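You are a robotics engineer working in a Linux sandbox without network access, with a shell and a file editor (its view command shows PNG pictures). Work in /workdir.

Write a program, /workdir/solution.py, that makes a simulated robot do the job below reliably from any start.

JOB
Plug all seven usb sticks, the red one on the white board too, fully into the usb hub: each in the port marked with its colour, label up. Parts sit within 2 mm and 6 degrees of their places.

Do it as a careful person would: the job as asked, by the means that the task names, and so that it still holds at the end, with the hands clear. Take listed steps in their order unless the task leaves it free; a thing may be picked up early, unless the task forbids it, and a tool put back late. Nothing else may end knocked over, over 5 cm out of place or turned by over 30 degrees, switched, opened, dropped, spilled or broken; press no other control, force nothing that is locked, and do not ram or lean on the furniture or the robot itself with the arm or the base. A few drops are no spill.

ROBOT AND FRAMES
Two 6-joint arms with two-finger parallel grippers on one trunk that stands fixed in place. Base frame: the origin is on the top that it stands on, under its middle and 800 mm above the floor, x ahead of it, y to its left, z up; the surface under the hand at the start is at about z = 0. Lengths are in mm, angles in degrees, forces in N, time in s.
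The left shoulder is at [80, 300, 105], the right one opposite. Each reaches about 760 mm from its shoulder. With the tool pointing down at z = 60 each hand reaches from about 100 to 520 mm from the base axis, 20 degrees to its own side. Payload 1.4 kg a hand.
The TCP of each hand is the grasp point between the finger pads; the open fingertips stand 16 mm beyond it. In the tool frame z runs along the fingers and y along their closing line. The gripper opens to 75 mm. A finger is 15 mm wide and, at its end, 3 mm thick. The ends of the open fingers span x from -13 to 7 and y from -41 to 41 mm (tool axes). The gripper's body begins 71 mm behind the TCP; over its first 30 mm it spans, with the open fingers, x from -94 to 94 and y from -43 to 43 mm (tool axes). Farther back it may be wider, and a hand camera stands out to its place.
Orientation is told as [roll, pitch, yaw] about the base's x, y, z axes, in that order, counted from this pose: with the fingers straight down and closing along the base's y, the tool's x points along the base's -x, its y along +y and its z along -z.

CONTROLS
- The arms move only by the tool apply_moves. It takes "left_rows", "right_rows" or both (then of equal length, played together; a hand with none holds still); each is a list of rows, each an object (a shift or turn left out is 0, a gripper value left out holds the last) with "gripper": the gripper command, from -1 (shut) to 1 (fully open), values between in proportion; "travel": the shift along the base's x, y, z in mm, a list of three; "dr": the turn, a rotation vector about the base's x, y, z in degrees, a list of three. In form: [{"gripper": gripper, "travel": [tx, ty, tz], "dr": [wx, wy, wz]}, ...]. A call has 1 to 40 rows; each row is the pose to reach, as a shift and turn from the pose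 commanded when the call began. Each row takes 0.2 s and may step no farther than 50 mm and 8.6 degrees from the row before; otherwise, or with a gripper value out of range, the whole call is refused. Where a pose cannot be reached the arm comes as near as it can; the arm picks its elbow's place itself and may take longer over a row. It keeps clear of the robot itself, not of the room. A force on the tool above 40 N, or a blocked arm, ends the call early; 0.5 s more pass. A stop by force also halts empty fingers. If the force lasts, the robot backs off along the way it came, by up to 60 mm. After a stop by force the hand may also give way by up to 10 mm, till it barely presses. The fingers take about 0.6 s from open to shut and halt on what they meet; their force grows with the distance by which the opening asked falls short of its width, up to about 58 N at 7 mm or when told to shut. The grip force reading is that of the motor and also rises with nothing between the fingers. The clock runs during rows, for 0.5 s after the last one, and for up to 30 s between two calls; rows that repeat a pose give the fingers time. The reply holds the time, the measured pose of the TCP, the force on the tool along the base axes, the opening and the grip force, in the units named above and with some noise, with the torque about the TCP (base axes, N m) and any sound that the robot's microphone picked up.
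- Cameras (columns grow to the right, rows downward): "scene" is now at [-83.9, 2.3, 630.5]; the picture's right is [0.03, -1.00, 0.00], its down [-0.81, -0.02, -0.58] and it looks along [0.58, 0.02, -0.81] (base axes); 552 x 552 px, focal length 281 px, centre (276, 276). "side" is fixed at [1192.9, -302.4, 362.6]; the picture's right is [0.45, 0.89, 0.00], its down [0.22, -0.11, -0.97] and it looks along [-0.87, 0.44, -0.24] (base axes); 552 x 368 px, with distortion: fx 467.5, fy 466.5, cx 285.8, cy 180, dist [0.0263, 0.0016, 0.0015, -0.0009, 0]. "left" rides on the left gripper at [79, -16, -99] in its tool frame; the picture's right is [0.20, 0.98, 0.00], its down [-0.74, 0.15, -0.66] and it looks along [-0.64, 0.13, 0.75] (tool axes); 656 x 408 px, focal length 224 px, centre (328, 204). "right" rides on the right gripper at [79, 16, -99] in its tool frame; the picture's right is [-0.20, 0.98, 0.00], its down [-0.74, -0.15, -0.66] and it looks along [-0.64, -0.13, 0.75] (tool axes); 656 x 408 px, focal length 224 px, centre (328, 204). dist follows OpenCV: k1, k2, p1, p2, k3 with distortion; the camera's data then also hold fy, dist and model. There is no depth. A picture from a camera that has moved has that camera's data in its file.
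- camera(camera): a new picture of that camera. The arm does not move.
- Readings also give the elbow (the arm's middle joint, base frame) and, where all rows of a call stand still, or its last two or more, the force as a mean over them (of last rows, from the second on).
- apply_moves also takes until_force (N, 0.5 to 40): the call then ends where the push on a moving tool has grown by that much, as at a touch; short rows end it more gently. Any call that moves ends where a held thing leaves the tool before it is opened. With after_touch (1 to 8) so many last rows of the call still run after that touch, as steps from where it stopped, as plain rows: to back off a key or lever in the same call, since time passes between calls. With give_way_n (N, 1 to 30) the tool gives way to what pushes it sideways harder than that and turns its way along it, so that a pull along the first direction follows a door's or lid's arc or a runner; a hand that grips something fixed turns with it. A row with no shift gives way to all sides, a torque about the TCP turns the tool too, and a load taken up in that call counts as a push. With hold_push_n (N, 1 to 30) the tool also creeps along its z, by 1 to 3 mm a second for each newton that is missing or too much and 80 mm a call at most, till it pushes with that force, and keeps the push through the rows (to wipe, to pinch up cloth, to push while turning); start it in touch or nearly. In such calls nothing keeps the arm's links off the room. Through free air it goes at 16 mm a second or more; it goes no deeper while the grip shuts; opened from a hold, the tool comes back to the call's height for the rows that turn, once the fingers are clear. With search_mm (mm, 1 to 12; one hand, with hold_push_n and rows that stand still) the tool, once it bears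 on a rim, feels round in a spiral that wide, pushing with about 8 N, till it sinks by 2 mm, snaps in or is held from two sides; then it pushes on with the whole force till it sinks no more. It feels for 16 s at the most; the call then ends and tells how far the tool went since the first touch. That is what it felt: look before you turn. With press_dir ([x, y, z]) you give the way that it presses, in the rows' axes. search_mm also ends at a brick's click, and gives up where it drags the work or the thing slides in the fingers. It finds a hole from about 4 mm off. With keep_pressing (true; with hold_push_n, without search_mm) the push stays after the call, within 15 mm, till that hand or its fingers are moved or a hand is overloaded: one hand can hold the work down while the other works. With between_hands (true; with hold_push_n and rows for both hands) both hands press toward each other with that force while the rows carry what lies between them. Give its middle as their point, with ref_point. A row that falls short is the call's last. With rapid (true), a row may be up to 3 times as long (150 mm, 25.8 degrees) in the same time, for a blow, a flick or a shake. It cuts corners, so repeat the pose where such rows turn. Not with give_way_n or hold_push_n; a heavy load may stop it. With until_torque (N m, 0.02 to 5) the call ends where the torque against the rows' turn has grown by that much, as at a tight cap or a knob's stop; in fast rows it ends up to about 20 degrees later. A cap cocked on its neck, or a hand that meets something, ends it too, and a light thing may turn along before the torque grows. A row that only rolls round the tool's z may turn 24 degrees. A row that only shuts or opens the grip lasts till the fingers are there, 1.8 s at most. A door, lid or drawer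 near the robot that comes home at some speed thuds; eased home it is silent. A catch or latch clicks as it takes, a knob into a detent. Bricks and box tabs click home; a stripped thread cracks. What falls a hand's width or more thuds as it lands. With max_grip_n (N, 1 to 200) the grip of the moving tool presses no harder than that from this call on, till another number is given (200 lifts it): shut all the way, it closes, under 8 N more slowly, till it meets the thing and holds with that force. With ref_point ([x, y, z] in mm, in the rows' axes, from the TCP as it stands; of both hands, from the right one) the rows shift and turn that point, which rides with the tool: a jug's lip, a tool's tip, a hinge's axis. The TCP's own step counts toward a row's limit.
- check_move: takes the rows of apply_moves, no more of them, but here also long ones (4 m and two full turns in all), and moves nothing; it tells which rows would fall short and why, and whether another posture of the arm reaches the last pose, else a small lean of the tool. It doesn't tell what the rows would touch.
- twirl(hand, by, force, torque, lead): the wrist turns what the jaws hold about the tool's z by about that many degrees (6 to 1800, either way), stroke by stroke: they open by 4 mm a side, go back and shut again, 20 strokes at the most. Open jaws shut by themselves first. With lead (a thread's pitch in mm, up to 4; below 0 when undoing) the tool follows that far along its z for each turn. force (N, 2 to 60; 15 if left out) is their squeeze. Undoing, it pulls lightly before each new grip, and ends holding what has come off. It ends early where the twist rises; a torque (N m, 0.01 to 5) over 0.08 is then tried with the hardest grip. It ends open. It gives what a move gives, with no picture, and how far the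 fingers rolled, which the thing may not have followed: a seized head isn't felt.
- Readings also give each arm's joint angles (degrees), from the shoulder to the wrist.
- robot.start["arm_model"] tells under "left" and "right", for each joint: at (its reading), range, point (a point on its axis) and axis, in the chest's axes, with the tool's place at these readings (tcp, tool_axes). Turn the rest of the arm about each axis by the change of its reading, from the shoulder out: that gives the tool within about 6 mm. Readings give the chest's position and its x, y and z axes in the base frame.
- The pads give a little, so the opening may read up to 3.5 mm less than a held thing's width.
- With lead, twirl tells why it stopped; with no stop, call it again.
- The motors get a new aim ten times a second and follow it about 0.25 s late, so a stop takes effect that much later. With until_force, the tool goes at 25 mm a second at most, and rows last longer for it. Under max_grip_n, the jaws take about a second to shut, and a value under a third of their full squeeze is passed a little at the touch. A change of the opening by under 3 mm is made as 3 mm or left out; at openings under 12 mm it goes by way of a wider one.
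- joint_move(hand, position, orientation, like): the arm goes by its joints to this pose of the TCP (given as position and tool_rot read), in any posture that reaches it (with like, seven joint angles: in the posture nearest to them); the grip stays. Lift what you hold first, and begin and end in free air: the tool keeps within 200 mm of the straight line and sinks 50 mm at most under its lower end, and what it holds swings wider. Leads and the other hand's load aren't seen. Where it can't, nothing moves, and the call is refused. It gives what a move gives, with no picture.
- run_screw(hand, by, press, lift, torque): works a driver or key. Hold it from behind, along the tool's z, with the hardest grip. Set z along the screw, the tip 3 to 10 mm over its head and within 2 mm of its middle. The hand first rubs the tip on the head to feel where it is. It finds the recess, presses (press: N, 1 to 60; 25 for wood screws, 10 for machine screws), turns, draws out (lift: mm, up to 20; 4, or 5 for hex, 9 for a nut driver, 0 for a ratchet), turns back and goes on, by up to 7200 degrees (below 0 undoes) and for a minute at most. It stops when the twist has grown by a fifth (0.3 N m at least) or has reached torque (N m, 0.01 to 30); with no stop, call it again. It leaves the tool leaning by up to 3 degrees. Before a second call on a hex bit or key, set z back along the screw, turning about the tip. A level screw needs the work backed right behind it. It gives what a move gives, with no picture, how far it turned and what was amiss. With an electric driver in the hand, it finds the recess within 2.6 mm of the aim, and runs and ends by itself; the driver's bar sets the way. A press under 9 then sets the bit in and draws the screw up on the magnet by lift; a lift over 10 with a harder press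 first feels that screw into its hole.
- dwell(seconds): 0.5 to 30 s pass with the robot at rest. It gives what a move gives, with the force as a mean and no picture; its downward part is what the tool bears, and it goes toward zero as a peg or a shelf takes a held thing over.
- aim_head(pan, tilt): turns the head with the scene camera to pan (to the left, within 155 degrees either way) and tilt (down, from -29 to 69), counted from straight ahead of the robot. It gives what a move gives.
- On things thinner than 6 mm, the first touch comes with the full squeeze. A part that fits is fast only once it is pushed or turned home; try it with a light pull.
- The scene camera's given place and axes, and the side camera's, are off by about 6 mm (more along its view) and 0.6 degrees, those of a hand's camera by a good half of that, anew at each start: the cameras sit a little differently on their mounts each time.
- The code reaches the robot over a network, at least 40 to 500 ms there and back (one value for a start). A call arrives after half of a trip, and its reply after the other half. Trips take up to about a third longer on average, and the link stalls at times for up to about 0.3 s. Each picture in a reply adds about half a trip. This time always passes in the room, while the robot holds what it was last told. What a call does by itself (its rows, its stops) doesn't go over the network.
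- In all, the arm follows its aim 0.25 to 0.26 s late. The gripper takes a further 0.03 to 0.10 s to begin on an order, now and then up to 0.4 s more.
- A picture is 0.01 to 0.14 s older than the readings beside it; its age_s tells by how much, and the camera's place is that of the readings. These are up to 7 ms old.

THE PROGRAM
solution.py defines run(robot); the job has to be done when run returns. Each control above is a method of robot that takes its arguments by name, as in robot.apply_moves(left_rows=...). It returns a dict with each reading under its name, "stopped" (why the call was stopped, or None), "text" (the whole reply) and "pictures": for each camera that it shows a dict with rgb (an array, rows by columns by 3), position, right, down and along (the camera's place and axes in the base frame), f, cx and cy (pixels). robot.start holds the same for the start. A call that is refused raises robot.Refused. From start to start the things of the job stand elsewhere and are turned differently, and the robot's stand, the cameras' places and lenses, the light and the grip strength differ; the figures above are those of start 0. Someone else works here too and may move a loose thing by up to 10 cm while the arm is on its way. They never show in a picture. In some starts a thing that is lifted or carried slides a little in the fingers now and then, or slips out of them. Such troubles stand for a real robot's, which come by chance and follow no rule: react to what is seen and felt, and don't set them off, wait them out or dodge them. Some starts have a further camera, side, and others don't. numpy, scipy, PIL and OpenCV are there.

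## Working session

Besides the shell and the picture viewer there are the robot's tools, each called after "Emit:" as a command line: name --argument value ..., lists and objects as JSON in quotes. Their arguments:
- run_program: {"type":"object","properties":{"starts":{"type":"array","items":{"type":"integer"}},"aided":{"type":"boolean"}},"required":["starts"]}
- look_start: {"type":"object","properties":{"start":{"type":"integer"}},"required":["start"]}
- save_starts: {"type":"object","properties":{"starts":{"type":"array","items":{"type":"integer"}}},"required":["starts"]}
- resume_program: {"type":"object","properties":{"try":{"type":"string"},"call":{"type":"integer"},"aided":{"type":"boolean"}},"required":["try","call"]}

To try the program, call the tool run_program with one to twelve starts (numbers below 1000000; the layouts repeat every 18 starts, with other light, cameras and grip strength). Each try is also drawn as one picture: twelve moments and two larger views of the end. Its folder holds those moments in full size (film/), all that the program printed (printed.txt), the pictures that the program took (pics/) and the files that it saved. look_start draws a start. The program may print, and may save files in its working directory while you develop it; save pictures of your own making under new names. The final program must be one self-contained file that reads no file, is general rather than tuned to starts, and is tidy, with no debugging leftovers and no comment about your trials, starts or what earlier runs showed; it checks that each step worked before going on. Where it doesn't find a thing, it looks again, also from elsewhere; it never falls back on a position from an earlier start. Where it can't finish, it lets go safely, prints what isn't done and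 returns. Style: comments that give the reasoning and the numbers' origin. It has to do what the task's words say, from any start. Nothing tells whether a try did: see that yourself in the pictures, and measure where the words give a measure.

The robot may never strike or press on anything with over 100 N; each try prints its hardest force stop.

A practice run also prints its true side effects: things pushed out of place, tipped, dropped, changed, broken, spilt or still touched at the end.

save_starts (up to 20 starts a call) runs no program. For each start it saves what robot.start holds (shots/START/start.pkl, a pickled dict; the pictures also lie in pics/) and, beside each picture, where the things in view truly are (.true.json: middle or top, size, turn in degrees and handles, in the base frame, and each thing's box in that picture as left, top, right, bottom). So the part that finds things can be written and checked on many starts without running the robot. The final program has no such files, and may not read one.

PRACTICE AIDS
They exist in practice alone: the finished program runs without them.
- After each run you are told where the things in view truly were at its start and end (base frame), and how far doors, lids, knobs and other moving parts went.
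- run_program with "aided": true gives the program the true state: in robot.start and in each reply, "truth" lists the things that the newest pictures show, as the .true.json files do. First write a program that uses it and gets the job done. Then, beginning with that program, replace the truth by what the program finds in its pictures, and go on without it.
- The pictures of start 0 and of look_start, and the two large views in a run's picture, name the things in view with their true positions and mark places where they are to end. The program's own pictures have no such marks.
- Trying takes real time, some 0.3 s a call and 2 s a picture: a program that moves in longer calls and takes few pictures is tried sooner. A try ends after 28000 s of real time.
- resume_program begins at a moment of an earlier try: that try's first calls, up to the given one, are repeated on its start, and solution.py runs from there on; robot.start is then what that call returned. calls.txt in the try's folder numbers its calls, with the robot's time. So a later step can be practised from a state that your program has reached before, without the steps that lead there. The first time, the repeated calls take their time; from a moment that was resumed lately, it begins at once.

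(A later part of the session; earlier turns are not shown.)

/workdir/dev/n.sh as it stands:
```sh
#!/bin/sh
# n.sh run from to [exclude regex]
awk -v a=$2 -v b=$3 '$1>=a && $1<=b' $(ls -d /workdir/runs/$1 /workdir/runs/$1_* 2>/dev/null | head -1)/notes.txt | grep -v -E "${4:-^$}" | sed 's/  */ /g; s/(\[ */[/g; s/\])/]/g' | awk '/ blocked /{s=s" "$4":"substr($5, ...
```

Emit:
run_program --starts '[300,301,302,303,304,305,312,313,314,315,316,317]' --aided true

```text
start 300: the program ran to its end; ended at 727 s after 467 calls; force stops 0; side effects: none; picture: runs/031_start300/film.png
truly, at the start (base frame, mm): usb stick middle [594.0, 366.0, 17.0], turned -92.0 degrees; usb stick middle [429.0, -169.0, 4.0], turned -102.0 degrees; usb stick middle [346.0, -155.0, 4.0], turned 94.0 degrees; usb stick middle [119.0, -18.0, 4.0], turned -3.0 degrees; usb stick middle [283.0, -319.0, 4.0], turned 163.0 degrees; usb stick middle [221.0, -242.0, 4.0], turned -63.0 degrees; usb stick middle [349.0, -242.0, 4.0], turned 93.0 degrees; camera target plate middle [444.0, 294.0, 14.0], turned -94.0 degrees; crimp pin middle [354.0, 244.0, 3.0], turned -59.0 degrees; bench scale middle [375.0, -450.0, 9.0], turned -90.0 degrees; red test lead middle [345.0, 444.0, 3.0]; white plastic board middle [589.0, 422.0, 6.0], turned -93.0 degrees; copier check key middle [540.0, -500.0, 46.0], slid to -0.0 (shut 0.0, open 2.0); dowel pin middle [366.0, 41.0, 29.0], turned -90.0 degrees; stick copier middle [580.0, -480.0, 23.0], turned -90.0 degrees; pendant reverse key middle [590.0, 117.0, 26.0], slid to -0.0 (shut 0.0, open 2.0)
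truly, at the end (base frame, mm): usb stick middle [193.0, 218.0, 23.0], turned -179.0 degrees; usb stick middle [193.0, 172.0, 23.0], turned 180.0 degrees; usb stick middle [193.0, 126.0, 23.0], turned -180.0 degrees; usb stick middle [193.0, 80.0, 23.0], turned 180.0 degrees; usb stick middle [193.0, 34.0, 23.0], turned -180.0 degrees; usb stick middle [193.0, -11.0, 23.0], turned 179.0 degrees; usb stick middle [193.0, -58.0, 23.0], turned -180.0 degrees; bench scale middle [375.0, -450.0, 9.0], turned -90.0 degrees; red test lead middle [345.0, 444.0, 3.0]; bench scale tare button middle [289.0, -505.0, 19.0], slid to -0.0 (shut 0.0, open 2.0); camera target plate middle [444.0, 294.0, 14.0], turned -94.0 degrees; copier power key middle [540.0, -416.0, 46.0], slid to -0.0 (shut 0.0, open 2.0); copier copy key middle [540.0, -460.0, 46.0], slid to -0.0 (shut 0.0, open 2.0); crimp pin middle [354.0, 244.0, 3.0], turned -59.0 degrees; copier check key middle [540.0, -500.0, 46.0], slid to -0.0 (shut 0.0, open 2.0); copier erase key middle [540.0, -540.0, 46.0], slid to -0.0 (shut 0.0, open 2.0)
truly, parts that move: copier check key slides from 0 (shut) to 2 (open) mm: -0 at the start, -0 to -0 on the way, -0 at the end; pendant reverse key slides from 0 (shut) to 2 (open) mm: -0 at the start, -0 to -0 on the way, -0 at the end; copier power key slides from 0 (shut) to 2 (open) mm: -0 at the start, -0 to -0 on the way, -0 at the end; copier copy key slides from 0 (shut) to 2 (open) mm: -0 at the start, -0 to -0 on the way, -0 at the end; bench scale tare button slides from 0 (shut) to 2 (open) mm: -0 at the start, -0 to -0 on the way, -0 at the end; copier erase key slides from 0 (shut) to 2 (open) mm: -0 at the start, -0 to -0 on the way, -0 at the end; pendant minus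 key slides from 0 (shut) to 2 (open) mm: -0 at the start, -0 to -0 on the way, -0 at the end
216 !! yellow right (0, -8, 0) yellow it is no longer under the hand
All seven sticks are plugged in.
{'or': 12.1, 're': 11.8, 'wh': 12.3, 'gr': 12.8, 'bl': 12.1, 'ye': 13.0}
real 1545 cpu 158 sim 727 loud 1

start 301: the program ran to its end; ended at 758 s after 513 calls; force stops 0; side effects: none; picture: runs/031_start301/film.png
truly, at the start (base frame, mm): usb stick middle [550.0, 373.0, 17.0], turned -86.0 degrees; usb stick middle [338.0, 163.0, 4.0], turned -177.0 degrees; usb stick middle [380.0, -285.0, 4.0], turned 152.0 degrees; usb stick middle [336.0, -161.0, 4.0], turned -124.0 degrees; usb stick middle [102.0, -62.0, 4.0], turned 90.0 degrees; usb stick middle [309.0, -80.0, 4.0], turned 68.0 degrees; usb stick middle [71.0, -163.0, 4.0], turned 158.0 degrees; camera target plate middle [408.0, 287.0, 14.0], turned -88.0 degrees; crimp pin middle [304.0, 244.0, 3.0], turned -59.0 degrees; copier power key middle [490.0, -416.0, 46.0], slid to -0.0 (shut 0.0, open 2.0); copier copy key middle [490.0, -460.0, 46.0], slid to -0.0 (shut 0.0, open 2.0); bench scale middle [325.0, -450.0, 9.0], turned -90.0 degrees; red test lead middle [295.0, 444.0, 3.0]; white plastic board middle [539.0, 429.0, 6.0], turned -87.0 degrees; copier check key middle [490.0, -500.0, 46.0], slid to -0.0 (shut 0.0, open 2.0); pendant reverse key middle [540.0, 117.0, 26.0], slid to -0.0 (shut 0.0, open 2.0)
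truly, at the end (base frame, mm): usb stick middle [143.0, 217.0, 23.0], turned -178.0 degrees; usb stick middle [143.0, 172.0, 23.0], turned 180.0 degrees; usb stick middle [143.0, 126.0, 23.0], turned 180.0 degrees; usb stick middle [143.0, 80.0, 23.0], turned 180.0 degrees; usb stick middle [143.0, 34.0, 23.0], turned 180.0 degrees; usb stick middle [143.0, -12.0, 23.0], turned 180.0 degrees; usb stick middle [143.0, -58.0, 23.0], turned 180.0 degrees; copier power key middle [490.0, -416.0, 46.0], slid to -0.0 (shut 0.0, open 2.0); bench scale middle [325.0, -450.0, 9.0], turned -90.0 degrees; copier copy key middle [490.0, -460.0, 46.0], slid to -0.0 (shut 0.0, open 2.0); red test lead middle [295.0, 444.0, 3.0]; copier check key middle [490.0, -500.0, 46.0], slid to -0.0 (shut 0.0, open 2.0); camera target plate middle [408.0, 287.0, 14.0], turned -88.0 degrees; stick copier middle [530.0, -480.0, 23.0], turned -90.0 degrees; bench scale tare button middle [239.0, -505.0, 19.0], slid to -0.0 (shut 0.0, open 2.0); white plastic board middle [539.0, 429.0, 6.0], turned -87.0 degrees
truly, parts that move: copier power key slides from 0 (shut) to 2 (open) mm: -0 at the start, -0 to -0 on the way, -0 at the end; copier copy key slides from 0 (shut) to 2 (open) mm: -0 at the start, -0 to -0 on the way, -0 at the end; copier check key slides from 0 (shut) to 2 (open) mm: -0 at the start, -0 to -0 on the way, -0 at the end; pendant reverse key slides from 0 (shut) to 2 (open) mm: -0 at the start, -0 to -0 on the way, -0 at the end; copier erase key slides from 0 (shut) to 2 (open) mm: -0 at the start, -0 to -0 on the way, -0 at the end; bench scale tare button slides from 0 (shut) to 2 (open) mm: -0 at the start, -0 to -0 on the way, -0 at the end; pendant minus key slides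 from 0 (shut) to 2 (open) mm: -0 at the start, -0 to -0 on the way, -0 at the end
31    cal skipped right -70.0 there is no way for the arm
All seven sticks are plugged in.
{'bl': 12.2, 're': 12.5, 'wh': 11.7, 'gr': 12.7, 'or': 12.8, 'ye': 12.4}
real 1590 cpu 163 sim 758 loud 1

start 302: the program ran to its end; ended at 1028 s after 613 calls; force stops 0; side effects: none; picture: runs/031_start302/film.png
truly, at the start (base frame, mm): usb stick middle [647.0, 389.0, 17.0], turned -91.0 degrees; usb stick middle [181.0, -177.0, 4.0], turned 43.0 degrees; usb stick middle [433.0, -155.0, 4.0], turned -98.0 degrees; usb stick middle [171.0, -86.0, 4.0], turned 70.0 degrees; usb stick middle [386.0, 258.0, 4.0], turned 25.0 degrees; usb stick middle [430.0, -12.0, 4.0], turned -19.0 degrees; usb stick middle [322.0, -92.0, 4.0], turned -123.0 degrees; bench scale middle [375.0, -350.0, 9.0], turned -90.0 degrees; crimp pin middle [354.0, 344.0, 3.0], turned -59.0 degrees; camera target plate middle [498.0, 316.0, 14.0], turned -93.0 degrees; copier power key middle [540.0, -316.0, 46.0], slid to -0.0 (shut 0.0, open 2.0); copier copy key middle [540.0, -360.0, 46.0], slid to -0.0 (shut 0.0, open 2.0); dowel pin middle [366.0, 141.0, 29.0], turned -90.0 degrees; bench scale tare button middle [289.0, -405.0, 19.0], slid to -0.0 (shut 0.0, open 2.0); copier check key middle [540.0, -400.0, 46.0], slid to -0.0 (shut 0.0, open 2.0); dowel pin middle [314.0, 141.0, 29.0], turned -90.0 degrees
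truly, at the end (base frame, mm): usb stick middle [192.0, 318.0, 23.0], turned 180.0 degrees; usb stick middle [193.0, 272.0, 23.0], turned -180.0 degrees; usb stick middle [193.0, 226.0, 23.0], turned 180.0 degrees; usb stick middle [193.0, 180.0, 23.0], turned -180.0 degrees; usb stick middle [193.0, 134.0, 23.0], turned 180.0 degrees; usb stick middle [193.0, 88.0, 23.0], turned 180.0 degrees; usb stick middle [193.0, 42.0, 23.0], turned -180.0 degrees; bench scale middle [375.0, -350.0, 9.0], turned -90.0 degrees; bench scale tare button middle [289.0, -405.0, 19.0], slid to -0.0 (shut 0.0, open 2.0); crimp pin middle [354.0, 344.0, 3.0], turned -59.0 degrees; copier check key middle [540.0, -400.0, 46.0], slid to -0.0 (shut 0.0, open 2.0); red test lead middle [345.0, 544.0, 3.0]; copier erase key middle [540.0, -440.0, 46.0], slid to -0.0 (shut 0.0, open 2.0); copier copy key middle [540.0, -360.0, 46.0], slid to -0.0 (shut 0.0, open 2.0); steel parts dish middle [340.0, -540.0, 21.0], turned -90.0 degrees; copier power key middle [540.0, -316.0, 46.0], slid to -0.0 (shut 0.0, open 2.0)
truly, parts that move: copier power key slides from 0 (shut) to 2 (open) mm: -0 at the start, -0 to -0 on the way, -0 at the end; copier copy key slides from 0 (shut) to 2 (open) mm: -0 at the start, -0 to -0 on the way, -0 at the end; bench scale tare button slides from 0 (shut) to 2 (open) mm: -0 at the start, -0 to -0 on the way, -0 at the end; copier check key slides from 0 (shut) to 2 (open) mm: -0 at the start, -0 to -0 on the way, -0 at the end; copier erase key slides from 0 (shut) to 2 (open) mm: -0 at the start, -0 to -0 on the way, -0 at the end; pendant reverse key slides from 0 (shut) to 2 (open) mm: -0 at the start, -0 to -0 on the way, -0 at the end; pendant minus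 key slides from 0 (shut) to 2 (open) mm: -0 at the start, -0 to -0 on the way, -0 at the end; pendant run key slides from 0 (shut) to 2 (open) mm: -0 at the start, -0 to -0 on the way, -0 at the end
All seven sticks are plugged in.
{'re': 11.3, 'wh': 12.0, 'gr': 12.7, 'or': 12.4, 'bl': 12.2, 'ye': 12.2}
real 1886 cpu 164 sim 1028 loud 0

start 303: the program ran to its end; ended at 966 s after 583 calls; force stops 1, the hardest at 40 N; side effects: none; picture: runs/031_start303/film.png
truly, at the start (base frame, mm): usb stick middle [649.0, 385.0, 17.0], turned -93.0 degrees; usb stick middle [351.0, -196.0, 4.0], turned -89.0 degrees; usb stick middle [120.0, 28.0, 4.0], turned 91.0 degrees; usb stick middle [417.0, -30.0, 4.0], turned 178.0 degrees; usb stick middle [176.0, -165.0, 4.0], turned -55.0 degrees; usb stick middle [478.0, -50.0, 4.0], turned 82.0 degrees; usb stick middle [412.0, -174.0, 4.0], turned -177.0 degrees; crimp pin middle [404.0, 294.0, 3.0], turned -59.0 degrees; camera target plate middle [497.0, 318.0, 14.0], turned -95.0 degrees; bench scale middle [425.0, -400.0, 9.0], turned -90.0 degrees; bench scale tare button middle [339.0, -455.0, 19.0], slid to -0.0 (shut 0.0, open 2.0); copier power key middle [590.0, -366.0, 46.0], slid to -0.0 (shut 0.0, open 2.0); dowel pin middle [416.0, 91.0, 29.0], turned -90.0 degrees; dowel pin middle [364.0, 91.0, 29.0], turned -90.0 degrees; red test lead middle [395.0, 494.0, 3.0]; pin stand middle [390.0, 65.0, 9.0], turned -90.0 degrees
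truly, at the end (base frame, mm): usb stick middle [243.0, 268.0, 23.0], turned -180.0 degrees; usb stick middle [243.0, 222.0, 23.0], turned -180.0 degrees; usb stick middle [243.0, 176.0, 23.0], turned 180.0 degrees; usb stick middle [243.0, 130.0, 23.0], turned -180.0 degrees; usb stick middle [243.0, 84.0, 23.0], turned -180.0 degrees; usb stick middle [243.0, 38.0, 23.0], turned 179.0 degrees; usb stick middle [243.0, -8.0, 23.0], turned -179.0 degrees; bench scale tare button middle [339.0, -455.0, 19.0], slid to -0.0 (shut 0.0, open 2.0); bench scale middle [425.0, -400.0, 9.0], turned -90.0 degrees; red test lead middle [395.0, 494.0, 3.0]; crimp pin middle [404.0, 294.0, 3.0], turned -59.0 degrees; camera target plate middle [497.0, 318.0, 14.0], turned -95.0 degrees; steel parts dish middle [390.0, -590.0, 21.0], turned -90.0 degrees; copier copy key middle [590.0, -410.0, 46.0], slid to -0.0 (shut 0.0, open 2.0); copier check key middle [590.0, -450.0, 46.0], slid to -0.0 (shut 0.0, open 2.0); copier power key middle [590.0, -366.0, 46.0], slid to -0.0 (shut 0.0, open 2.0)
truly, parts that move: bench scale tare button slides from 0 (shut) to 2 (open) mm: -0 at the start, -0 to -0 on the way, -0 at the end; copier power key slides from 0 (shut) to 2 (open) mm: -0 at the start, -0 to -0 on the way, -0 at the end; copier copy key slides from 0 (shut) to 2 (open) mm: -0 at the start, -0 to -0 on the way, -0 at the end; copier check key slides from 0 (shut) to 2 (open) mm: -0 at the start, -0 to -0 on the way, -0 at the end; copier erase key slides from 0 (shut) to 2 (open) mm: -0 at the start, -0 to -0 on the way, -0 at the end; pendant reverse key slides from 0 (shut) to 2 (open) mm: -0 at the start, -0 to -0 on the way, -0 at the end; pendant stop key slides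 from 0 (shut) to 2 (open) mm: -0 at the start, -0 to -0 on the way, -0 at the end; pendant minus key slides from 0 (shut) to 2 (open) mm: -0 at the start, -0 to -0 on the way, -0 at the end
69 !! red left (-90, -28, 0) 0 stopped in row 2 (left hand): the force on the tool passed its limit at 
249 !! yellow left (0, -28, 0) yellow the hand does not get to its place
267 !! yellow left (0, -18, 0) yellow the hand does not get to its place
All seven sticks are plugged in.
{'re': 11.8, 'wh': 11.5, 'gr': 12.5, 'or': 12.5, 'bl': 12.8, 'ye': 12.0}
real 1773 cpu 163 sim 966 loud 7

start 304: the program ran to its end; ended at 937 s after 622 calls; force stops 0; side effects: none; picture: runs/031_start304/film.png
truly, at the start (base frame, mm): usb stick middle [623.0, 301.0, 17.0], turned -80.0 degrees; usb stick middle [246.0, -249.0, 4.0], turned 45.0 degrees; usb stick middle [371.0, -104.0, 4.0], turned 92.0 degrees; usb stick middle [364.0, 183.0, 4.0], turned -92.0 degrees; usb stick middle [334.0, -197.0, 4.0], turned 44.0 degrees; usb stick middle [162.0, -304.0, 4.0], turned -71.0 degrees; usb stick middle [400.0, -290.0, 4.0], turned 97.0 degrees; crimp pin middle [354.0, 244.0, 3.0], turned -59.0 degrees; camera target plate middle [491.0, 200.0, 14.0], turned -82.0 degrees; bench scale middle [375.0, -450.0, 9.0], turned -90.0 degrees; red test lead middle [345.0, 444.0, 3.0]; copier power key middle [540.0, -416.0, 46.0], slid to -0.0 (shut 0.0, open 2.0); copier copy key middle [540.0, -460.0, 46.0], slid to -0.0 (shut 0.0, open 2.0); white plastic board middle [606.0, 355.0, 6.0], turned -81.0 degrees; bench scale tare button middle [289.0, -505.0, 19.0], slid to -0.0 (shut 0.0, open 2.0); copier check key middle [540.0, -500.0, 46.0], slid to -0.0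 (shut 0.0, open 2.0)
truly, at the end (base frame, mm): usb stick middle [193.0, 218.0, 23.0], turned 180.0 degrees; usb stick middle [193.0, 172.0, 23.0], turned 180.0 degrees; usb stick middle [193.0, 126.0, 23.0], turned 180.0 degrees; usb stick middle [193.0, 80.0, 23.0], turned 180.0 degrees; usb stick middle [193.0, 33.0, 23.0], turned -179.0 degrees; usb stick middle [193.0, -12.0, 23.0], turned 180.0 degrees; usb stick middle [193.0, -58.0, 23.0], turned -179.0 degrees; bench scale middle [375.0, -450.0, 9.0], turned -90.0 degrees; red test lead middle [345.0, 444.0, 3.0]; bench scale tare button middle [289.0, -505.0, 19.0], slid to -0.0 (shut 0.0, open 2.0); copier power key middle [540.0, -416.0, 46.0], slid to -0.0 (shut 0.0, open 2.0); copier copy key middle [540.0, -460.0, 46.0], slid to -0.0 (shut 0.0, open 2.0); crimp pin middle [354.0, 244.0, 3.0], turned -59.0 degrees; copier check key middle [540.0, -500.0, 46.0], slid to -0.0 (shut 0.0, open 2.0); copier erase key middle [540.0, -540.0, 46.0], slid to -0.0 (shut 0.0, open 2.0); stick copier middle [580.0, -480.0, 23.0], turned -90.0 degrees
truly, parts that move: copier power key slides from 0 (shut) to 2 (open) mm: -0 at the start, -0 to -0 on the way, -0 at the end; copier copy key slides from 0 (shut) to 2 (open) mm: -0 at the start, -0 to -0 on the way, -0 at the end; bench scale tare button slides from 0 (shut) to 2 (open) mm: -0 at the start, -0 to -0 on the way, -0 at the end; copier check key slides from 0 (shut) to 2 (open) mm: -0 at the start, -0 to -0 on the way, -0 at the end; copier erase key slides from 0 (shut) to 2 (open) mm: -0 at the start, -0 to -0 on the way, -0 at the end; pendant reverse key slides from 0 (shut) to 2 (open) mm: -0 at the start, -0 to -0 on the way, -0 at the end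; pendant minus key slides from 0 (shut) to 2 (open) mm: -0 at the start, -0 to -0 on the way, -0 at the end; pendant stop key slides from 0 (shut) to 2 (open) mm: -0 at the start, -0 to -0 on the way, -0 at the end
255 !! lost yellow it is not where it seemed to be
260 !! yellow right (180, 6, 0) 24 the hand does not get to its place
266 !! yellow right (180, 6, 0) 24 the hand does not get to its place
All seven sticks are plugged in.
{'re': 11.9, 'wh': 11.7, 'gr': 12.4, 'or': 12.5, 'bl': 11.4, 'ye': 12.1}
real 1745 cpu 166 sim 937 loud 3

start 305: the program ran to its end; ended at 830 s after 554 calls; force stops 0; side effects: none; picture: runs/031_start305/film.png
truly, at the start (base frame, mm): usb stick middle [630.0, 318.0, 17.0], turned -93.0 degrees; usb stick middle [327.0, 139.0, 4.0], turned 57.0 degrees; usb stick middle [119.0, -78.0, 4.0], turned -132.0 degrees; usb stick middle [146.0, -344.0, 4.0], turned -64.0 degrees; usb stick middle [219.0, -209.0, 4.0], turned -120.0 degrees; usb stick middle [364.0, -225.0, 4.0], turned 99.0 degrees; usb stick middle [362.0, -111.0, 4.0], turned 12.0 degrees; crimp pin middle [354.0, 244.0, 3.0], turned -59.0 degrees; camera target plate middle [479.0, 250.0, 14.0], turned -95.0 degrees; bench scale middle [375.0, -450.0, 9.0], turned -90.0 degrees; red test lead middle [345.0, 444.0, 3.0]; copier power key middle [540.0, -416.0, 46.0], slid to -0.0 (shut 0.0, open 2.0); copier copy key middle [540.0, -460.0, 46.0], slid to -0.0 (shut 0.0, open 2.0); bench scale tare button middle [289.0, -505.0, 19.0], slid to -0.0 (shut 0.0, open 2.0); copier check key middle [540.0, -500.0, 46.0], slid to -0.0 (shut 0.0, open 2.0); white plastic board middle [627.0, 375.0, 6.0], turned -94.0 degrees
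truly, at the end (base frame, mm): usb stick middle [193.0, 218.0, 23.0], turned -179.0 degrees; usb stick middle [193.0, 172.0, 23.0], turned 180.0 degrees; usb stick middle [193.0, 126.0, 23.0], turned -180.0 degrees; usb stick middle [193.0, 80.0, 23.0], turned -180.0 degrees; usb stick middle [193.0, 34.0, 23.0], turned -179.0 degrees; usb stick middle [193.0, -12.0, 23.0], turned -179.0 degrees; usb stick middle [193.0, -58.0, 23.0], turned -180.0 degrees; bench scale middle [375.0, -450.0, 9.0], turned -90.0 degrees; red test lead middle [345.0, 444.0, 3.0]; bench scale tare button middle [289.0, -505.0, 19.0], slid to -0.0 (shut 0.0, open 2.0); copier power key middle [540.0, -416.0, 46.0], slid to -0.0 (shut 0.0, open 2.0); camera target plate middle [479.0, 250.0, 14.0], turned -95.0 degrees; copier copy key middle [540.0, -460.0, 46.0], slid to -0.0 (shut 0.0, open 2.0); copier check key middle [540.0, -500.0, 46.0], slid to -0.0 (shut 0.0, open 2.0); copier erase key middle [540.0, -540.0, 46.0], slid to -0.0 (shut 0.0, open 2.0); steel parts dish middle [340.0, -640.0, 21.0], turned -90.0 degrees
truly, parts that move: copier power key slides from 0 (shut) to 2 (open) mm: -0 at the start, -0 to -0 on the way, -0 at the end; copier copy key slides from 0 (shut) to 2 (open) mm: -0 at the start, -0 to -0 on the way, -0 at the end; bench scale tare button slides from 0 (shut) to 2 (open) mm: -0 at the start, -0 to -0 on the way, -0 at the end; copier check key slides from 0 (shut) to 2 (open) mm: -0 at the start, -0 to -0 on the way, -0 at the end; pendant reverse key slides from 0 (shut) to 2 (open) mm: -0 at the start, -0 to -0 on the way, -0 at the end; copier erase key slides from 0 (shut) to 2 (open) mm: -0 at the start, -0 to -0 on the way, -0 at the end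; pendant minus key slides from 0 (shut) to 2 (open) mm: -0 at the start, -0 to -0 on the way, -0 at the end; pendant stop key slides from 0 (shut) to 2 (open) mm: -0 at the start, -0 to -0 on the way, -0 at the end
242   swept black [ 3.8 -0.3 -2.1] [4.  0.  0.2] [-4.1 -2.6 -2.4]
All seven sticks are plugged in.
{'gr': 12.7, 're': 11.9, 'wh': 11.7, 'or': 12.3, 'bl': 12.9, 'ye': 12.5}
real 1667 cpu 165 sim 830 loud 1

start 312: the program ran to its end; ended at 768 s after 480 calls; force stops 0; side effects: none; picture: runs/031_start312/film.png
truly, at the start (base frame, mm): usb stick middle [625.0, 352.0, 17.0], turned -79.0 degrees; usb stick middle [390.0, -28.0, 4.0], turned 44.0 degrees; usb stick middle [98.0, -105.0, 4.0], turned 90.0 degrees; usb stick middle [330.0, -122.0, 4.0], turned -122.0 degrees; usb stick middle [417.0, -168.0, 4.0], turned -158.0 degrees; usb stick middle [347.0, -207.0, 4.0], turned 107.0 degrees; usb stick middle [168.0, -11.0, 4.0], turned 115.0 degrees; crimp pin middle [354.0, 294.0, 3.0], turned -59.0 degrees; camera target plate middle [494.0, 250.0, 14.0], turned -81.0 degrees; bench scale middle [375.0, -400.0, 9.0], turned -90.0 degrees; copier power key middle [540.0, -366.0, 46.0], slid to -0.0 (shut 0.0, open 2.0); bench scale tare button middle [289.0, -455.0, 19.0], slid to -0.0 (shut 0.0, open 2.0); dowel pin middle [366.0, 91.0, 29.0], turned -90.0 degrees; red test lead middle [345.0, 494.0, 3.0]; stick copier middle [580.0, -430.0, 23.0], turned -90.0 degrees; pendant reverse key middle [590.0, 167.0, 26.0], slid to -0.0 (shut 0.0, open 2.0)
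truly, at the end (base frame, mm): usb stick middle [193.0, 268.0, 23.0], turned 180.0 degrees; usb stick middle [193.0, 222.0, 23.0], turned -180.0 degrees; usb stick middle [193.0, 176.0, 23.0], turned -180.0 degrees; usb stick middle [193.0, 130.0, 23.0], turned 180.0 degrees; usb stick middle [193.0, 84.0, 23.0], turned -180.0 degrees; usb stick middle [193.0, 38.0, 23.0], turned -180.0 degrees; usb stick middle [193.0, -8.0, 23.0], turned 180.0 degrees; bench scale middle [375.0, -400.0, 9.0], turned -90.0 degrees; bench scale tare button middle [289.0, -455.0, 19.0], slid to -0.0 (shut 0.0, open 2.0); red test lead middle [345.0, 494.0, 3.0]; copier copy key middle [540.0, -410.0, 46.0], slid to -0.0 (shut 0.0, open 2.0); copier check key middle [540.0, -450.0, 46.0], slid to -0.0 (shut 0.0, open 2.0); copier power key middle [540.0, -366.0, 46.0], slid to -0.0 (shut 0.0, open 2.0); copier erase key middle [540.0, -490.0, 46.0], slid to -0.0 (shut 0.0, open 2.0); steel parts dish middle [340.0, -590.0, 21.0], turned -90.0 degrees; stick copier middle [580.0, -430.0, 23.0], turned -90.0 degrees
truly, parts that move: copier power key slides from 0 (shut) to 2 (open) mm: -0 at the start, -0 to -0 on the way, -0 at the end; bench scale tare button slides from 0 (shut) to 2 (open) mm: -0 at the start, -0 to -0 on the way, -0 at the end; pendant reverse key slides from 0 (shut) to 2 (open) mm: -0 at the start, -0 to -0 on the way, -0 at the end; copier erase key slides from 0 (shut) to 2 (open) mm: -0 at the start, -0 to -0 on the way, -0 at the end; copier copy key slides from 0 (shut) to 2 (open) mm: -0 at the start, -0 to -0 on the way, -0 at the end; copier check key slides from 0 (shut) to 2 (open) mm: -0 at the start, -0 to -0 on the way, -0 at the end; pendant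 stop key slides from 0 (shut) to 2 (open) mm: -0 at the start, -0 to -0 on the way, -0 at the end; pendant run key slides from 0 (shut) to 2 (open) mm: -0 at the start, -0 to -0 on the way, -0 at the end
All seven sticks are plugged in.
{'bl': 12.5, 're': 11.9, 'wh': 11.8, 'gr': 12.6, 'or': 12.8, 'ye': 12.1}
real 1571 cpu 159 sim 768 loud 0

start 313: the program ran to its end; ended at 829 s after 550 calls; force stops 0; side effects: none; picture: runs/031_start313/film.png
truly, at the start (base frame, mm): usb stick middle [657.0, 352.0, 17.0], turned -88.0 degrees; usb stick middle [429.0, -154.0, 4.0], turned 151.0 degrees; usb stick middle [436.0, -249.0, 4.0], turned -97.0 degrees; usb stick middle [140.0, -51.0, 4.0], turned 167.0 degrees; usb stick middle [282.0, -271.0, 4.0], turned -78.0 degrees; usb stick middle [404.0, -35.0, 4.0], turned -20.0 degrees; usb stick middle [378.0, 167.0, 4.0], turned -105.0 degrees; crimp pin middle [404.0, 294.0, 3.0], turned -59.0 degrees; bench scale middle [425.0, -400.0, 9.0], turned -90.0 degrees; camera target plate middle [512.0, 271.0, 14.0], turned -90.0 degrees; bench scale tare button middle [339.0, -455.0, 19.0], slid to -0.0 (shut 0.0, open 2.0); copier power key middle [590.0, -366.0, 46.0], slid to -0.0 (shut 0.0, open 2.0); dowel pin middle [416.0, 91.0, 29.0], turned -90.0 degrees; dowel pin middle [364.0, 91.0, 29.0], turned -90.0 degrees; red test lead middle [395.0, 494.0, 3.0]; copier copy key middle [590.0, -410.0, 46.0], slid to -0.0 (shut 0.0, open 2.0)
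truly, at the end (base frame, mm): usb stick middle [243.0, 267.0, 23.0], turned -179.0 degrees; usb stick middle [243.0, 222.0, 23.0], turned 180.0 degrees; usb stick middle [243.0, 176.0, 23.0], turned 180.0 degrees; usb stick middle [243.0, 130.0, 23.0], turned 180.0 degrees; usb stick middle [243.0, 84.0, 23.0], turned 180.0 degrees; usb stick middle [243.0, 38.0, 23.0], turned -180.0 degrees; usb stick middle [243.0, -8.0, 23.0], turned -180.0 degrees; bench scale tare button middle [339.0, -455.0, 19.0], slid to -0.0 (shut 0.0, open 2.0); bench scale middle [425.0, -400.0, 9.0], turned -90.0 degrees; red test lead middle [395.0, 494.0, 3.0]; crimp pin middle [404.0, 294.0, 3.0], turned -59.0 degrees; steel parts dish middle [390.0, -590.0, 21.0], turned -90.0 degrees; camera target plate middle [512.0, 271.0, 14.0], turned -90.0 degrees; copier copy key middle [590.0, -410.0, 46.0], slid to -0.0 (shut 0.0, open 2.0); copier check key middle [590.0, -450.0, 46.0], slid to -0.0 (shut 0.0, open 2.0); copier power key middle [590.0, -366.0, 46.0], slid to -0.0 (shut 0.0, open 2.0)
truly, parts that move: bench scale tare button slides from 0 (shut) to 2 (open) mm: -0 at the start, -0 to -0 on the way, -0 at the end; copier power key slides from 0 (shut) to 2 (open) mm: -0 at the start, -0 to -0 on the way, -0 at the end; copier copy key slides from 0 (shut) to 2 (open) mm: -0 at the start, -0 to -0 on the way, -0 at the end; copier erase key slides from 0 (shut) to 2 (open) mm: -0 at the start, -0 to -0 on the way, -0 at the end; copier check key slides from 0 (shut) to 2 (open) mm: -0 at the start, -0 to -0 on the way, -0 at the end; pendant reverse key slides from 0 (shut) to 2 (open) mm: -0 at the start, -0 to -0 on the way, -0 at the end; pendant stop key slides from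 0 (shut) to 2 (open) mm: -0 at the start, -0 to -0 on the way, -0 at the end; pendant run key slides from 0 (shut) to 2 (open) mm: -0 at the start, -0 to -0 on the way, -0 at the end
All seven sticks are plugged in.
{'or': 12.3, 're': 11.5, 'wh': 11.9, 'gr': 12.4, 'bl': 12.6, 'ye': 12.1}
real 1632 cpu 156 sim 829 loud 0

start 314: the program ran to its end; ended at 1002 s after 600 calls; force stops 0; side effects: none; picture: runs/031_start314/film.png
truly, at the start (base frame, mm): usb stick middle [605.0, 352.0, 17.0], turned -87.0 degrees; usb stick middle [343.0, -131.0, 4.0], turned -83.0 degrees; usb stick middle [185.0, -241.0, 4.0], turned 65.0 degrees; usb stick middle [330.0, -242.0, 4.0], turned 158.0 degrees; usb stick middle [413.0, -107.0, 4.0], turned 57.0 degrees; usb stick middle [228.0, -154.0, 4.0], turned -128.0 degrees; usb stick middle [427.0, -36.0, 4.0], turned -17.0 degrees; crimp pin middle [354.0, 294.0, 3.0], turned -59.0 degrees; camera target plate middle [462.0, 267.0, 14.0], turned -89.0 degrees; bench scale middle [375.0, -400.0, 9.0], turned -90.0 degrees; copier power key middle [540.0, -366.0, 46.0], slid to -0.0 (shut 0.0, open 2.0); copier copy key middle [540.0, -410.0, 46.0], slid to -0.0 (shut 0.0, open 2.0); bench scale tare button middle [289.0, -455.0, 19.0], slid to -0.0 (shut 0.0, open 2.0); copier check key middle [540.0, -450.0, 46.0], slid to -0.0 (shut 0.0, open 2.0); dowel pin middle [366.0, 91.0, 29.0], turned -90.0 degrees; red test lead middle [345.0, 494.0, 3.0]
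truly, at the end (base frame, mm): usb stick middle [193.0, 268.0, 23.0], turned -179.0 degrees; usb stick middle [193.0, 222.0, 23.0], turned -180.0 degrees; usb stick middle [193.0, 175.0, 23.0], turned -177.0 degrees; usb stick middle [193.0, 130.0, 23.0], turned 180.0 degrees; usb stick middle [193.0, 84.0, 23.0], turned 180.0 degrees; usb stick middle [193.0, 38.0, 23.0], turned 180.0 degrees; usb stick middle [193.0, -8.0, 23.0], turned 180.0 degrees; bench scale middle [375.0, -400.0, 9.0], turned -90.0 degrees; bench scale tare button middle [289.0, -455.0, 19.0], slid to -0.0 (shut 0.0, open 2.0); red test lead middle [345.0, 494.0, 3.0]; crimp pin middle [354.0, 294.0, 3.0], turned -59.0 degrees; copier copy key middle [540.0, -410.0, 46.0], slid to -0.0 (shut 0.0, open 2.0); camera target plate middle [462.0, 267.0, 14.0], turned -89.0 degrees; copier check key middle [540.0, -450.0, 46.0], slid to -0.0 (shut 0.0, open 2.0); copier power key middle [540.0, -366.0, 46.0], slid to -0.0 (shut 0.0, open 2.0); copier erase key middle [540.0, -490.0, 46.0], slid to -0.0 (shut 0.0, open 2.0)
truly, parts that move: copier power key slides from 0 (shut) to 2 (open) mm: -0 at the start, -0 to -0 on the way, -0 at the end; copier copy key slides from 0 (shut) to 2 (open) mm: -0 at the start, -0 to -0 on the way, -0 at the end; bench scale tare button slides from 0 (shut) to 2 (open) mm: -0 at the start, -0 to -0 on the way, -0 at the end; copier check key slides from 0 (shut) to 2 (open) mm: -0 at the start, -0 to -0 on the way, -0 at the end; copier erase key slides from 0 (shut) to 2 (open) mm: -0 at the start, -0 to -0 on the way, -0 at the end; pendant reverse key slides from 0 (shut) to 2 (open) mm: -0 at the start, -0 to -0 on the way, -0 at the end; pendant minus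 key slides from 0 (shut) to 2 (open) mm: -0 at the start, -0 to -0 on the way, -0 at the end; pendant stop key slides from 0 (shut) to 2 (open) mm: -0 at the start, -0 to -0 on the way, -0 at the end
194   swept green [ 4.3 -2.3 -0.8] [ 4.  -2.5 -1. ] [-1.6 -0.2 -1.5]
All seven sticks are plugged in.
{'re': 12.6, 'wh': 11.3, 'gr': 11.9, 'or': 12.7, 'bl': 11.8, 'ye': 12.3}
real 1818 cpu 167 sim 1002 loud 1

start 315: the program ran to its end; ended at 899 s after 506 calls; force stops 0; side effects: none; picture: runs/031_start315/film.png
truly, at the start (base frame, mm): usb stick middle [671.0, 261.0, 17.0], turned -92.0 degrees; usb stick middle [374.0, -325.0, 4.0], turned -139.0 degrees; usb stick middle [475.0, -131.0, 4.0], turned -93.0 degrees; usb stick middle [154.0, -137.0, 4.0], turned -42.0 degrees; usb stick middle [347.0, -150.0, 4.0], turned -113.0 degrees; usb stick middle [405.0, -203.0, 4.0], turned 105.0 degrees; usb stick middle [166.0, -224.0, 4.0], turned 47.0 degrees; crimp pin middle [404.0, 194.0, 3.0], turned -59.0 degrees; red test lead middle [395.0, 394.0, 3.0]; camera target plate middle [522.0, 190.0, 14.0], turned -94.0 degrees; bench scale middle [425.0, -500.0, 9.0], turned -90.0 degrees; dowel pin middle [416.0, -61.0, 29.0], turned -90.0 degrees; dowel pin middle [364.0, -61.0, 29.0], turned -90.0 degrees; copier power key middle [590.0, -466.0, 46.0], slid to -0.0 (shut 0.0, open 2.0); pin stand middle [390.0, -35.0, 9.0], turned -90.0 degrees; bench scale tare button middle [339.0, -555.0, 19.0], slid to -0.0 (shut 0.0, open 2.0)
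truly, at the end (base frame, mm): usb stick middle [243.0, 168.0, 23.0], turned -179.0 degrees; usb stick middle [243.0, 122.0, 23.0], turned -180.0 degrees; usb stick middle [243.0, 76.0, 23.0], turned 180.0 degrees; usb stick middle [243.0, 30.0, 23.0], turned 180.0 degrees; usb stick middle [243.0, -16.0, 23.0], turned 180.0 degrees; usb stick middle [243.0, -62.0, 23.0], turned -180.0 degrees; usb stick middle [243.0, -108.0, 23.0], turned 180.0 degrees; red test lead middle [395.0, 394.0, 3.0]; bench scale middle [425.0, -500.0, 9.0], turned -90.0 degrees; bench scale tare button middle [339.0, -555.0, 19.0], slid to -0.0 (shut 0.0, open 2.0); copier power key middle [590.0, -466.0, 46.0], slid to -0.0 (shut 0.0, open 2.0); copier copy key middle [590.0, -510.0, 46.0], slid to -0.0 (shut 0.0, open 2.0); copier check key middle [590.0, -550.0, 46.0], slid to -0.0 (shut 0.0, open 2.0); camera target plate middle [522.0, 190.0, 14.0], turned -94.0 degrees; copier erase key middle [590.0, -590.0, 46.0], slid to -0.0 (shut 0.0, open 2.0); steel parts dish middle [390.0, -690.0, 21.0], turned -90.0 degrees
truly, parts that move: copier power key slides from 0 (shut) to 2 (open) mm: -0 at the start, -0 to -0 on the way, -0 at the end; bench scale tare button slides from 0 (shut) to 2 (open) mm: -0 at the start, -0 to -0 on the way, -0 at the end; copier copy key slides from 0 (shut) to 2 (open) mm: -0 at the start, -0 to -0 on the way, -0 at the end; copier check key slides from 0 (shut) to 2 (open) mm: -0 at the start, -0 to -0 on the way, -0 at the end; copier erase key slides from 0 (shut) to 2 (open) mm: -0 at the start, -0 to -0 on the way, -0 at the end; pendant reverse key slides from 0 (shut) to 2 (open) mm: -0 at the start, -0 to -0 on the way, -0 at the end; pendant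 minus key slides from 0 (shut) to 2 (open) mm: -0 at the start, -0 to -0 on the way, -0 at the end; pendant stop key slides from 0 (shut) to 2 (open) mm: -0 at the start, -0 to -0 on the way, -0 at the end
All seven sticks are plugged in.
{'or': 12.8, 're': 11.7, 'wh': 12.5, 'gr': 12.8, 'bl': 13.6, 'ye': 12.7}
real 1682 cpu 156 sim 898 loud 0

start 316: the program ran to its end; ended at 769 s after 514 calls; force stops 0; side effects: none; picture: runs/031_start316/film.png
truly, at the start (base frame, mm): usb stick middle [684.0, 312.0, 17.0], turned -88.0 degrees; usb stick middle [192.0, -146.0, 4.0], turned 175.0 degrees; usb stick middle [454.0, -291.0, 4.0], turned 15.0 degrees; usb stick middle [394.0, 185.0, 4.0], turned 138.0 degrees; usb stick middle [473.0, -217.0, 4.0], turned -130.0 degrees; usb stick middle [403.0, -159.0, 4.0], turned 38.0 degrees; usb stick middle [492.0, -99.0, 4.0], turned 130.0 degrees; crimp pin middle [404.0, 244.0, 3.0], turned -59.0 degrees; camera target plate middle [539.0, 230.0, 14.0], turned -90.0 degrees; red test lead middle [395.0, 444.0, 3.0]; bench scale middle [425.0, -450.0, 9.0], turned -90.0 degrees; bench scale tare button middle [339.0, -505.0, 19.0], slid to -0.0 (shut 0.0, open 2.0); dowel pin middle [416.0, 41.0, 29.0], turned -90.0 degrees; dowel pin middle [364.0, 41.0, 29.0], turned -90.0 degrees; copier check key middle [590.0, -500.0, 46.0], slid to -0.0 (shut 0.0, open 2.0); pin stand middle [390.0, 15.0, 9.0], turned -90.0 degrees
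truly, at the end (base frame, mm): usb stick middle [243.0, 218.0, 23.0], turned -179.0 degrees; usb stick middle [243.0, 172.0, 23.0], turned 180.0 degrees; usb stick middle [243.0, 126.0, 23.0], turned -179.0 degrees; usb stick middle [243.0, 80.0, 23.0], turned -180.0 degrees; usb stick middle [243.0, 34.0, 23.0], turned 180.0 degrees; usb stick middle [243.0, -12.0, 23.0], turned 180.0 degrees; usb stick middle [243.0, -58.0, 23.0], turned -180.0 degrees; red test lead middle [395.0, 444.0, 3.0]; bench scale middle [425.0, -450.0, 9.0], turned -90.0 degrees; bench scale tare button middle [339.0, -505.0, 19.0], slid to -0.0 (shut 0.0, open 2.0); crimp pin middle [404.0, 244.0, 3.0], turned -59.0 degrees; copier power key middle [590.0, -416.0, 46.0], slid to -0.0 (shut 0.0, open 2.0); copier copy key middle [590.0, -460.0, 46.0], slid to -0.0 (shut 0.0, open 2.0); steel parts dish middle [390.0, -640.0, 21.0], turned -90.0 degrees; copier check key middle [590.0, -500.0, 46.0], slid to -0.0 (shut 0.0, open 2.0); camera target plate middle [539.0, 230.0, 14.0], turned -90.0 degrees
truly, parts that move: bench scale tare button slides from 0 (shut) to 2 (open) mm: -0 at the start, -0 to -0 on the way, -0 at the end; copier check key slides from 0 (shut) to 2 (open) mm: -0 at the start, -0 to -0 on the way, -0 at the end; copier power key slides from 0 (shut) to 2 (open) mm: -0 at the start, -0 to -0 on the way, -0 at the end; copier copy key slides from 0 (shut) to 2 (open) mm: -0 at the start, -0 to -0 on the way, -0 at the end; copier erase key slides from 0 (shut) to 2 (open) mm: -0 at the start, -0 to -0 on the way, -0 at the end; pendant reverse key slides from 0 (shut) to 2 (open) mm: -0 at the start, -0 to -0 on the way, -0 at the end; pendant minus key slides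 from 0 (shut) to 2 (open) mm: -0 at the start, -0 to -0 on the way, -0 at the end; pendant stop key slides from 0 (shut) to 2 (open) mm: -0 at the start, -0 to -0 on the way, -0 at the end
81   load red 0.63 ((0.6), True) ((0.6), ([-0.2,  1.5, -2.6,  0.1, -0.3,  2.4]))
All seven sticks are plugged in.
{'re': 11.7, 'wh': 11.7, 'gr': 12.8, 'or': 12.4, 'bl': 13.3, 'ye': 12.9}
real 1573 cpu 156 sim 769 loud 1

start 317: the program ran to its end; ended at 874 s after 537 calls; force stops 0; side effects: none; picture: runs/031_start317/film.png
truly, at the start (base frame, mm): usb stick middle [569.0, 303.0, 17.0], turned -81.0 degrees; usb stick middle [265.0, -77.0, 4.0], turned 22.0 degrees; usb stick middle [185.0, -237.0, 4.0], turned 66.0 degrees; usb stick middle [370.0, -109.0, 4.0], turned 85.0 degrees; usb stick middle [278.0, 125.0, 4.0], turned 9.0 degrees; usb stick middle [380.0, -308.0, 4.0], turned -14.0 degrees; usb stick middle [102.0, -119.0, 4.0], turned -144.0 degrees; camera target plate middle [436.0, 204.0, 14.0], turned -83.0 degrees; crimp pin middle [304.0, 244.0, 3.0], turned -59.0 degrees; white plastic board middle [553.0, 358.0, 6.0], turned -82.0 degrees; bench scale middle [325.0, -450.0, 9.0], turned -90.0 degrees; copier copy key middle [490.0, -460.0, 46.0], slid to -0.0 (shut 0.0, open 2.0); red test lead middle [295.0, 444.0, 3.0]; copier check key middle [490.0, -500.0, 46.0], slid to -0.0 (shut 0.0, open 2.0); pendant reverse key middle [540.0, 117.0, 26.0], slid to -0.0 (shut 0.0, open 2.0); stick copier middle [530.0, -480.0, 23.0], turned -90.0 degrees
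truly, at the end (base frame, mm): usb stick middle [143.0, 217.0, 23.0], turned -178.0 degrees; usb stick middle [143.0, 172.0, 23.0], turned -180.0 degrees; usb stick middle [143.0, 126.0, 23.0], turned 180.0 degrees; usb stick middle [143.0, 80.0, 23.0], turned 180.0 degrees; usb stick middle [143.0, 34.0, 23.0], turned 180.0 degrees; usb stick middle [143.0, -12.0, 23.0], turned 180.0 degrees; usb stick middle [143.0, -58.0, 23.0], turned -180.0 degrees; bench scale middle [325.0, -450.0, 9.0], turned -90.0 degrees; copier power key middle [490.0, -416.0, 46.0], slid to -0.0 (shut 0.0, open 2.0); red test lead middle [295.0, 444.0, 3.0]; copier copy key middle [490.0, -460.0, 46.0], slid to -0.0 (shut 0.0, open 2.0); copier check key middle [490.0, -500.0, 46.0], slid to -0.0 (shut 0.0, open 2.0); bench scale tare button middle [239.0, -505.0, 19.0], slid to -0.0 (shut 0.0, open 2.0); stick copier middle [530.0, -480.0, 23.0], turned -90.0 degrees; crimp pin middle [304.0, 244.0, 3.0], turned -59.0 degrees; white plastic board middle [553.0, 358.0, 6.0], turned -82.0 degrees
truly, parts that move: copier copy key slides from 0 (shut) to 2 (open) mm: -0 at the start, -0 to -0 on the way, -0 at the end; copier check key slides from 0 (shut) to 2 (open) mm: -0 at the start, -0 to -0 on the way, -0 at the end; pendant reverse key slides from 0 (shut) to 2 (open) mm: -0 at the start, -0 to -0 on the way, -0 at the end; copier power key slides from 0 (shut) to 2 (open) mm: -0 at the start, -0 to -0 on the way, -0 at the end; copier erase key slides from 0 (shut) to 2 (open) mm: -0 at the start, -0 to -0 on the way, -0 at the end; bench scale tare button slides from 0 (shut) to 2 (open) mm: -0 at the start, -0 to -0 on the way, -0 at the end; pendant run key slides from 0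 (shut) to 2 (open) mm: -0 at the start, -0 to -0 on the way, -0 at the end; pendant stop key slides from 0 (shut) to 2 (open) mm: -0 at the start, -0 to -0 on the way, -0 at the end
31    cal skipped right -70.0 there is no way for the arm
All seven sticks are plugged in.
{'bl': 13.9, 're': 12.5, 'wh': 11.5, 'gr': 12.2, 'or': 11.9, 'ye': 12.1}
real 1705 cpu 163 sim 874 loud 1
```

```bash
cd /workdir; W=190 dev/n.sh 031_start303 58 100 'hub |leads' | head -40; W=190 dev/n.sh 031_start303 235 300 'hub |leads|inspect' | head -40
```

```text
 61 211 plan [('left', (-90, -28, 0), [-135.0, 0.0], ('left', (0, -8, 0), 'red')]
 63 248 spot red 0.79 [624. 417. 17.] 90 ((-0.0), (0.32), 'red', 0.86)
 63 248 plan [('left', (-90, -28, 0), [-135.0, 0.0], ('left', (0, -8, 0), 'red')]
 63 248 red left (-90, -28, 0) to 0
 67 257 inspect red 0.7 ((0.39), [1.4, -1.4, 3.7, 1.1, -0.5, -0.1])
 69 261 !! red left (-90, -28, 0) 0 stopped in row 2 (left hand): the force on the tool passed its limit at 40 N (the readings are from after the 
 71 264 plan [('left', (-90, -36, 0), [-135.0, 0.0], ('left', (0, -8, 0), 'red')]
 72 273 ?? off left [-0.5 1.3 -4.5 0.1 0.2 0.2]
 74 274 spot red 0.9 [630. 418. 9.] 90 ((-0.0), (0.34), 'red', 0.82)
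 74 274 plan [('left', (-90, -36, 0), [-135.0, 0.0], ('left', (0, -8, 0), 'red')]
 74 274 red left (-90, -36, 0) to 0
 78 283 inspect red 0.77 ((0.41), [0.1, -0.1, 0.1, 1.2, -0.3, -0.3])
 79 287 ground 5 0.4 z 8.5 [-1.5 0.2 -0.3]
 84 295 grasp [-0.5 0.5 0.3 -0.2 -0.2 0.3] 55.9 [ 0.9 -0.2 -0.5]
 90 311 load red 0.61 None ((0.41), [0.5, 0.1, 0.5, 0.1, -0.8, 0.8])
 91 315 set [-1.2 1.3 0.2 0.6 0.2 0. ] [ 3.2 -2.1 0.8]
 93 318 plan [('left', (0, -8, 0), 'red')]
 95 325 inspect red 0.74 ((0.49), [0.8, -2.3, 0.5, 0.2, 0.1, -0.9])
 95 325 red left (0, -8, 0) to red
 97 328 inspect red 0.79 ((0.55), [-0.3, -0. , -0.3, 0.2, -0.2, -0.1])
 235 690 load black 0.64 None ((0.36), [0.2, -0.3, 0.4, -0. , -0.7, -0.6])
 235 690 touch black [1.3 3.8 1.3] [ 0.1 4.1 2.3 0. -0.4 -0.3] grip [ 0.1 -0.1 1.4 -0. -0.5 -0.4] [-3.1 -0.8 -0.8]
 237 700 load black 0.67 None ((0.23), [0.2, 0.2, 0.4, 0. , -1. , 0.4])
 237 700 swept black [ 4.4 0.4 -0.1] [4.3 0.3 0.8] [-2.5 0.4 -1.3]
 238 707 pushed black 18.0 [10. -0.2 -0.3] [-0.1 -0.4 -0.6]
 241 710 depth black 0.91 9 ((0.26), [12.5, 0.3, 0.1, -0.3, 0.5, 0.4])
 241 710 black in 12.5 right
 242 719 plan [('left', (0, -28, 0), 'yellow')]
 244 730 ?? off left [-10.3 6. 8.4 0.9 1.6 0.2]
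 246 731 spot yellow 0.68 [482. -15. 4.] -96 ((-0.11), (0.32), 'yellow', 0.56)
 246 731 plan [('left', (0, -28, 0), 'yellow')]
 246 731 yellow left (0, -28, 0) to yellow
 249 740 !! yellow left (0, -28, 0) yellow the hand does not get to its place
 251 743 plan [('left', (0, -18, 0), 'yellow')]
 252 752 ?? off left [-9.4 6.2 -3.7 1.8 2.3 -0.5]
 254 753 spot yellow 0.79 [487. -46. -6.] -96 ((0.23), (0.31), 'yellow', 0.6)
 254 753 plan [('left', (0, -28, 0), 'yellow')]
 255 763 ?? off left [-5.6 1.8 -4. 0.6 2.2 0.9]
 257 764 spot yellow 0.66 [480. -15. 3.] -96 ((-0.0), (0.33), 'yellow', 0.56)
 257 764 plan [('left', (0, -18, 0), 'yellow')]
 258 774 ?? off left [ 5.8 -1.8 1.6 0.2 -1.4 -1. ]
 259 775 ?? left ['left hand out of reach, approached as far as the arm can: row 1 (row 1: joint 4 at its end (1 is at the shoulder); short by 8.0 mm']
 260 775 spot yellow 0.85 [486. -40. -9.] -96 ((0.32), (0.29), 'yellow', 0.59)
 260 775 yellow left (0, -18, 0) to yellow
 267 791 !! yellow left (0, -18, 0) yellow the hand does not get to its place
 269 794 plan [('left', (0, -28, 0), 'yellow')]
 270 802 ?? off left [-14. 7.5 -10.3 2. 4.4 0.8]
 272 804 spot yellow 0.79 [482. -25. -2.] -96 ((2.65), (0.34), 'yellow', 0.53)
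 272 804 plan [('left', (0, -36, 0), 'yellow')]
 273 813 ?? off left [ 34.8 -20.1 8.9 -4.9 -8.8 1.4]
 273 813 !! approach yellow left (0, -36, 0) the arm was held up on its way
 273 813 plan [('left', (0, -28, 0), 'yellow')]
 276 821 spot yellow 0.82 [489. -40. -6.] -96 ((4.31), (0.35), 'yellow', 0.51)
 276 821 yellow left (0, -28, 0) to yellow
 281 833 ground 5 0.5 z -0.7 [ 2.8 -0.3 0.6]
 286 841 grasp [-0.7 0.5 -1.5 -0.3 -0.2 -0.1] 18.5 [ 3.1 -2. 1.4]
 291 856 load yellow 0.3 None ((0.48), [0.6, 0.1, 1.5, 0. , -1. , 0. ])
 295 864 load yellow 0.37 None ((0.4), [-0.2, 0.4, -0.6, 0. , 1. , 0.5])
 295 864 touch yellow [ 1.8 -4.4 0.4] [-0. -4.7 1. -0.2 1.1 0.8] grip [-1.3 0.2 -0.1 -0. 0.5 0.6] [-3.4 -0.9 -0.3]
 297 873 load yellow 0.36 None ((0.44), [-0. , -0.6, -0.3, -0. , 0.4, -0.6])
```

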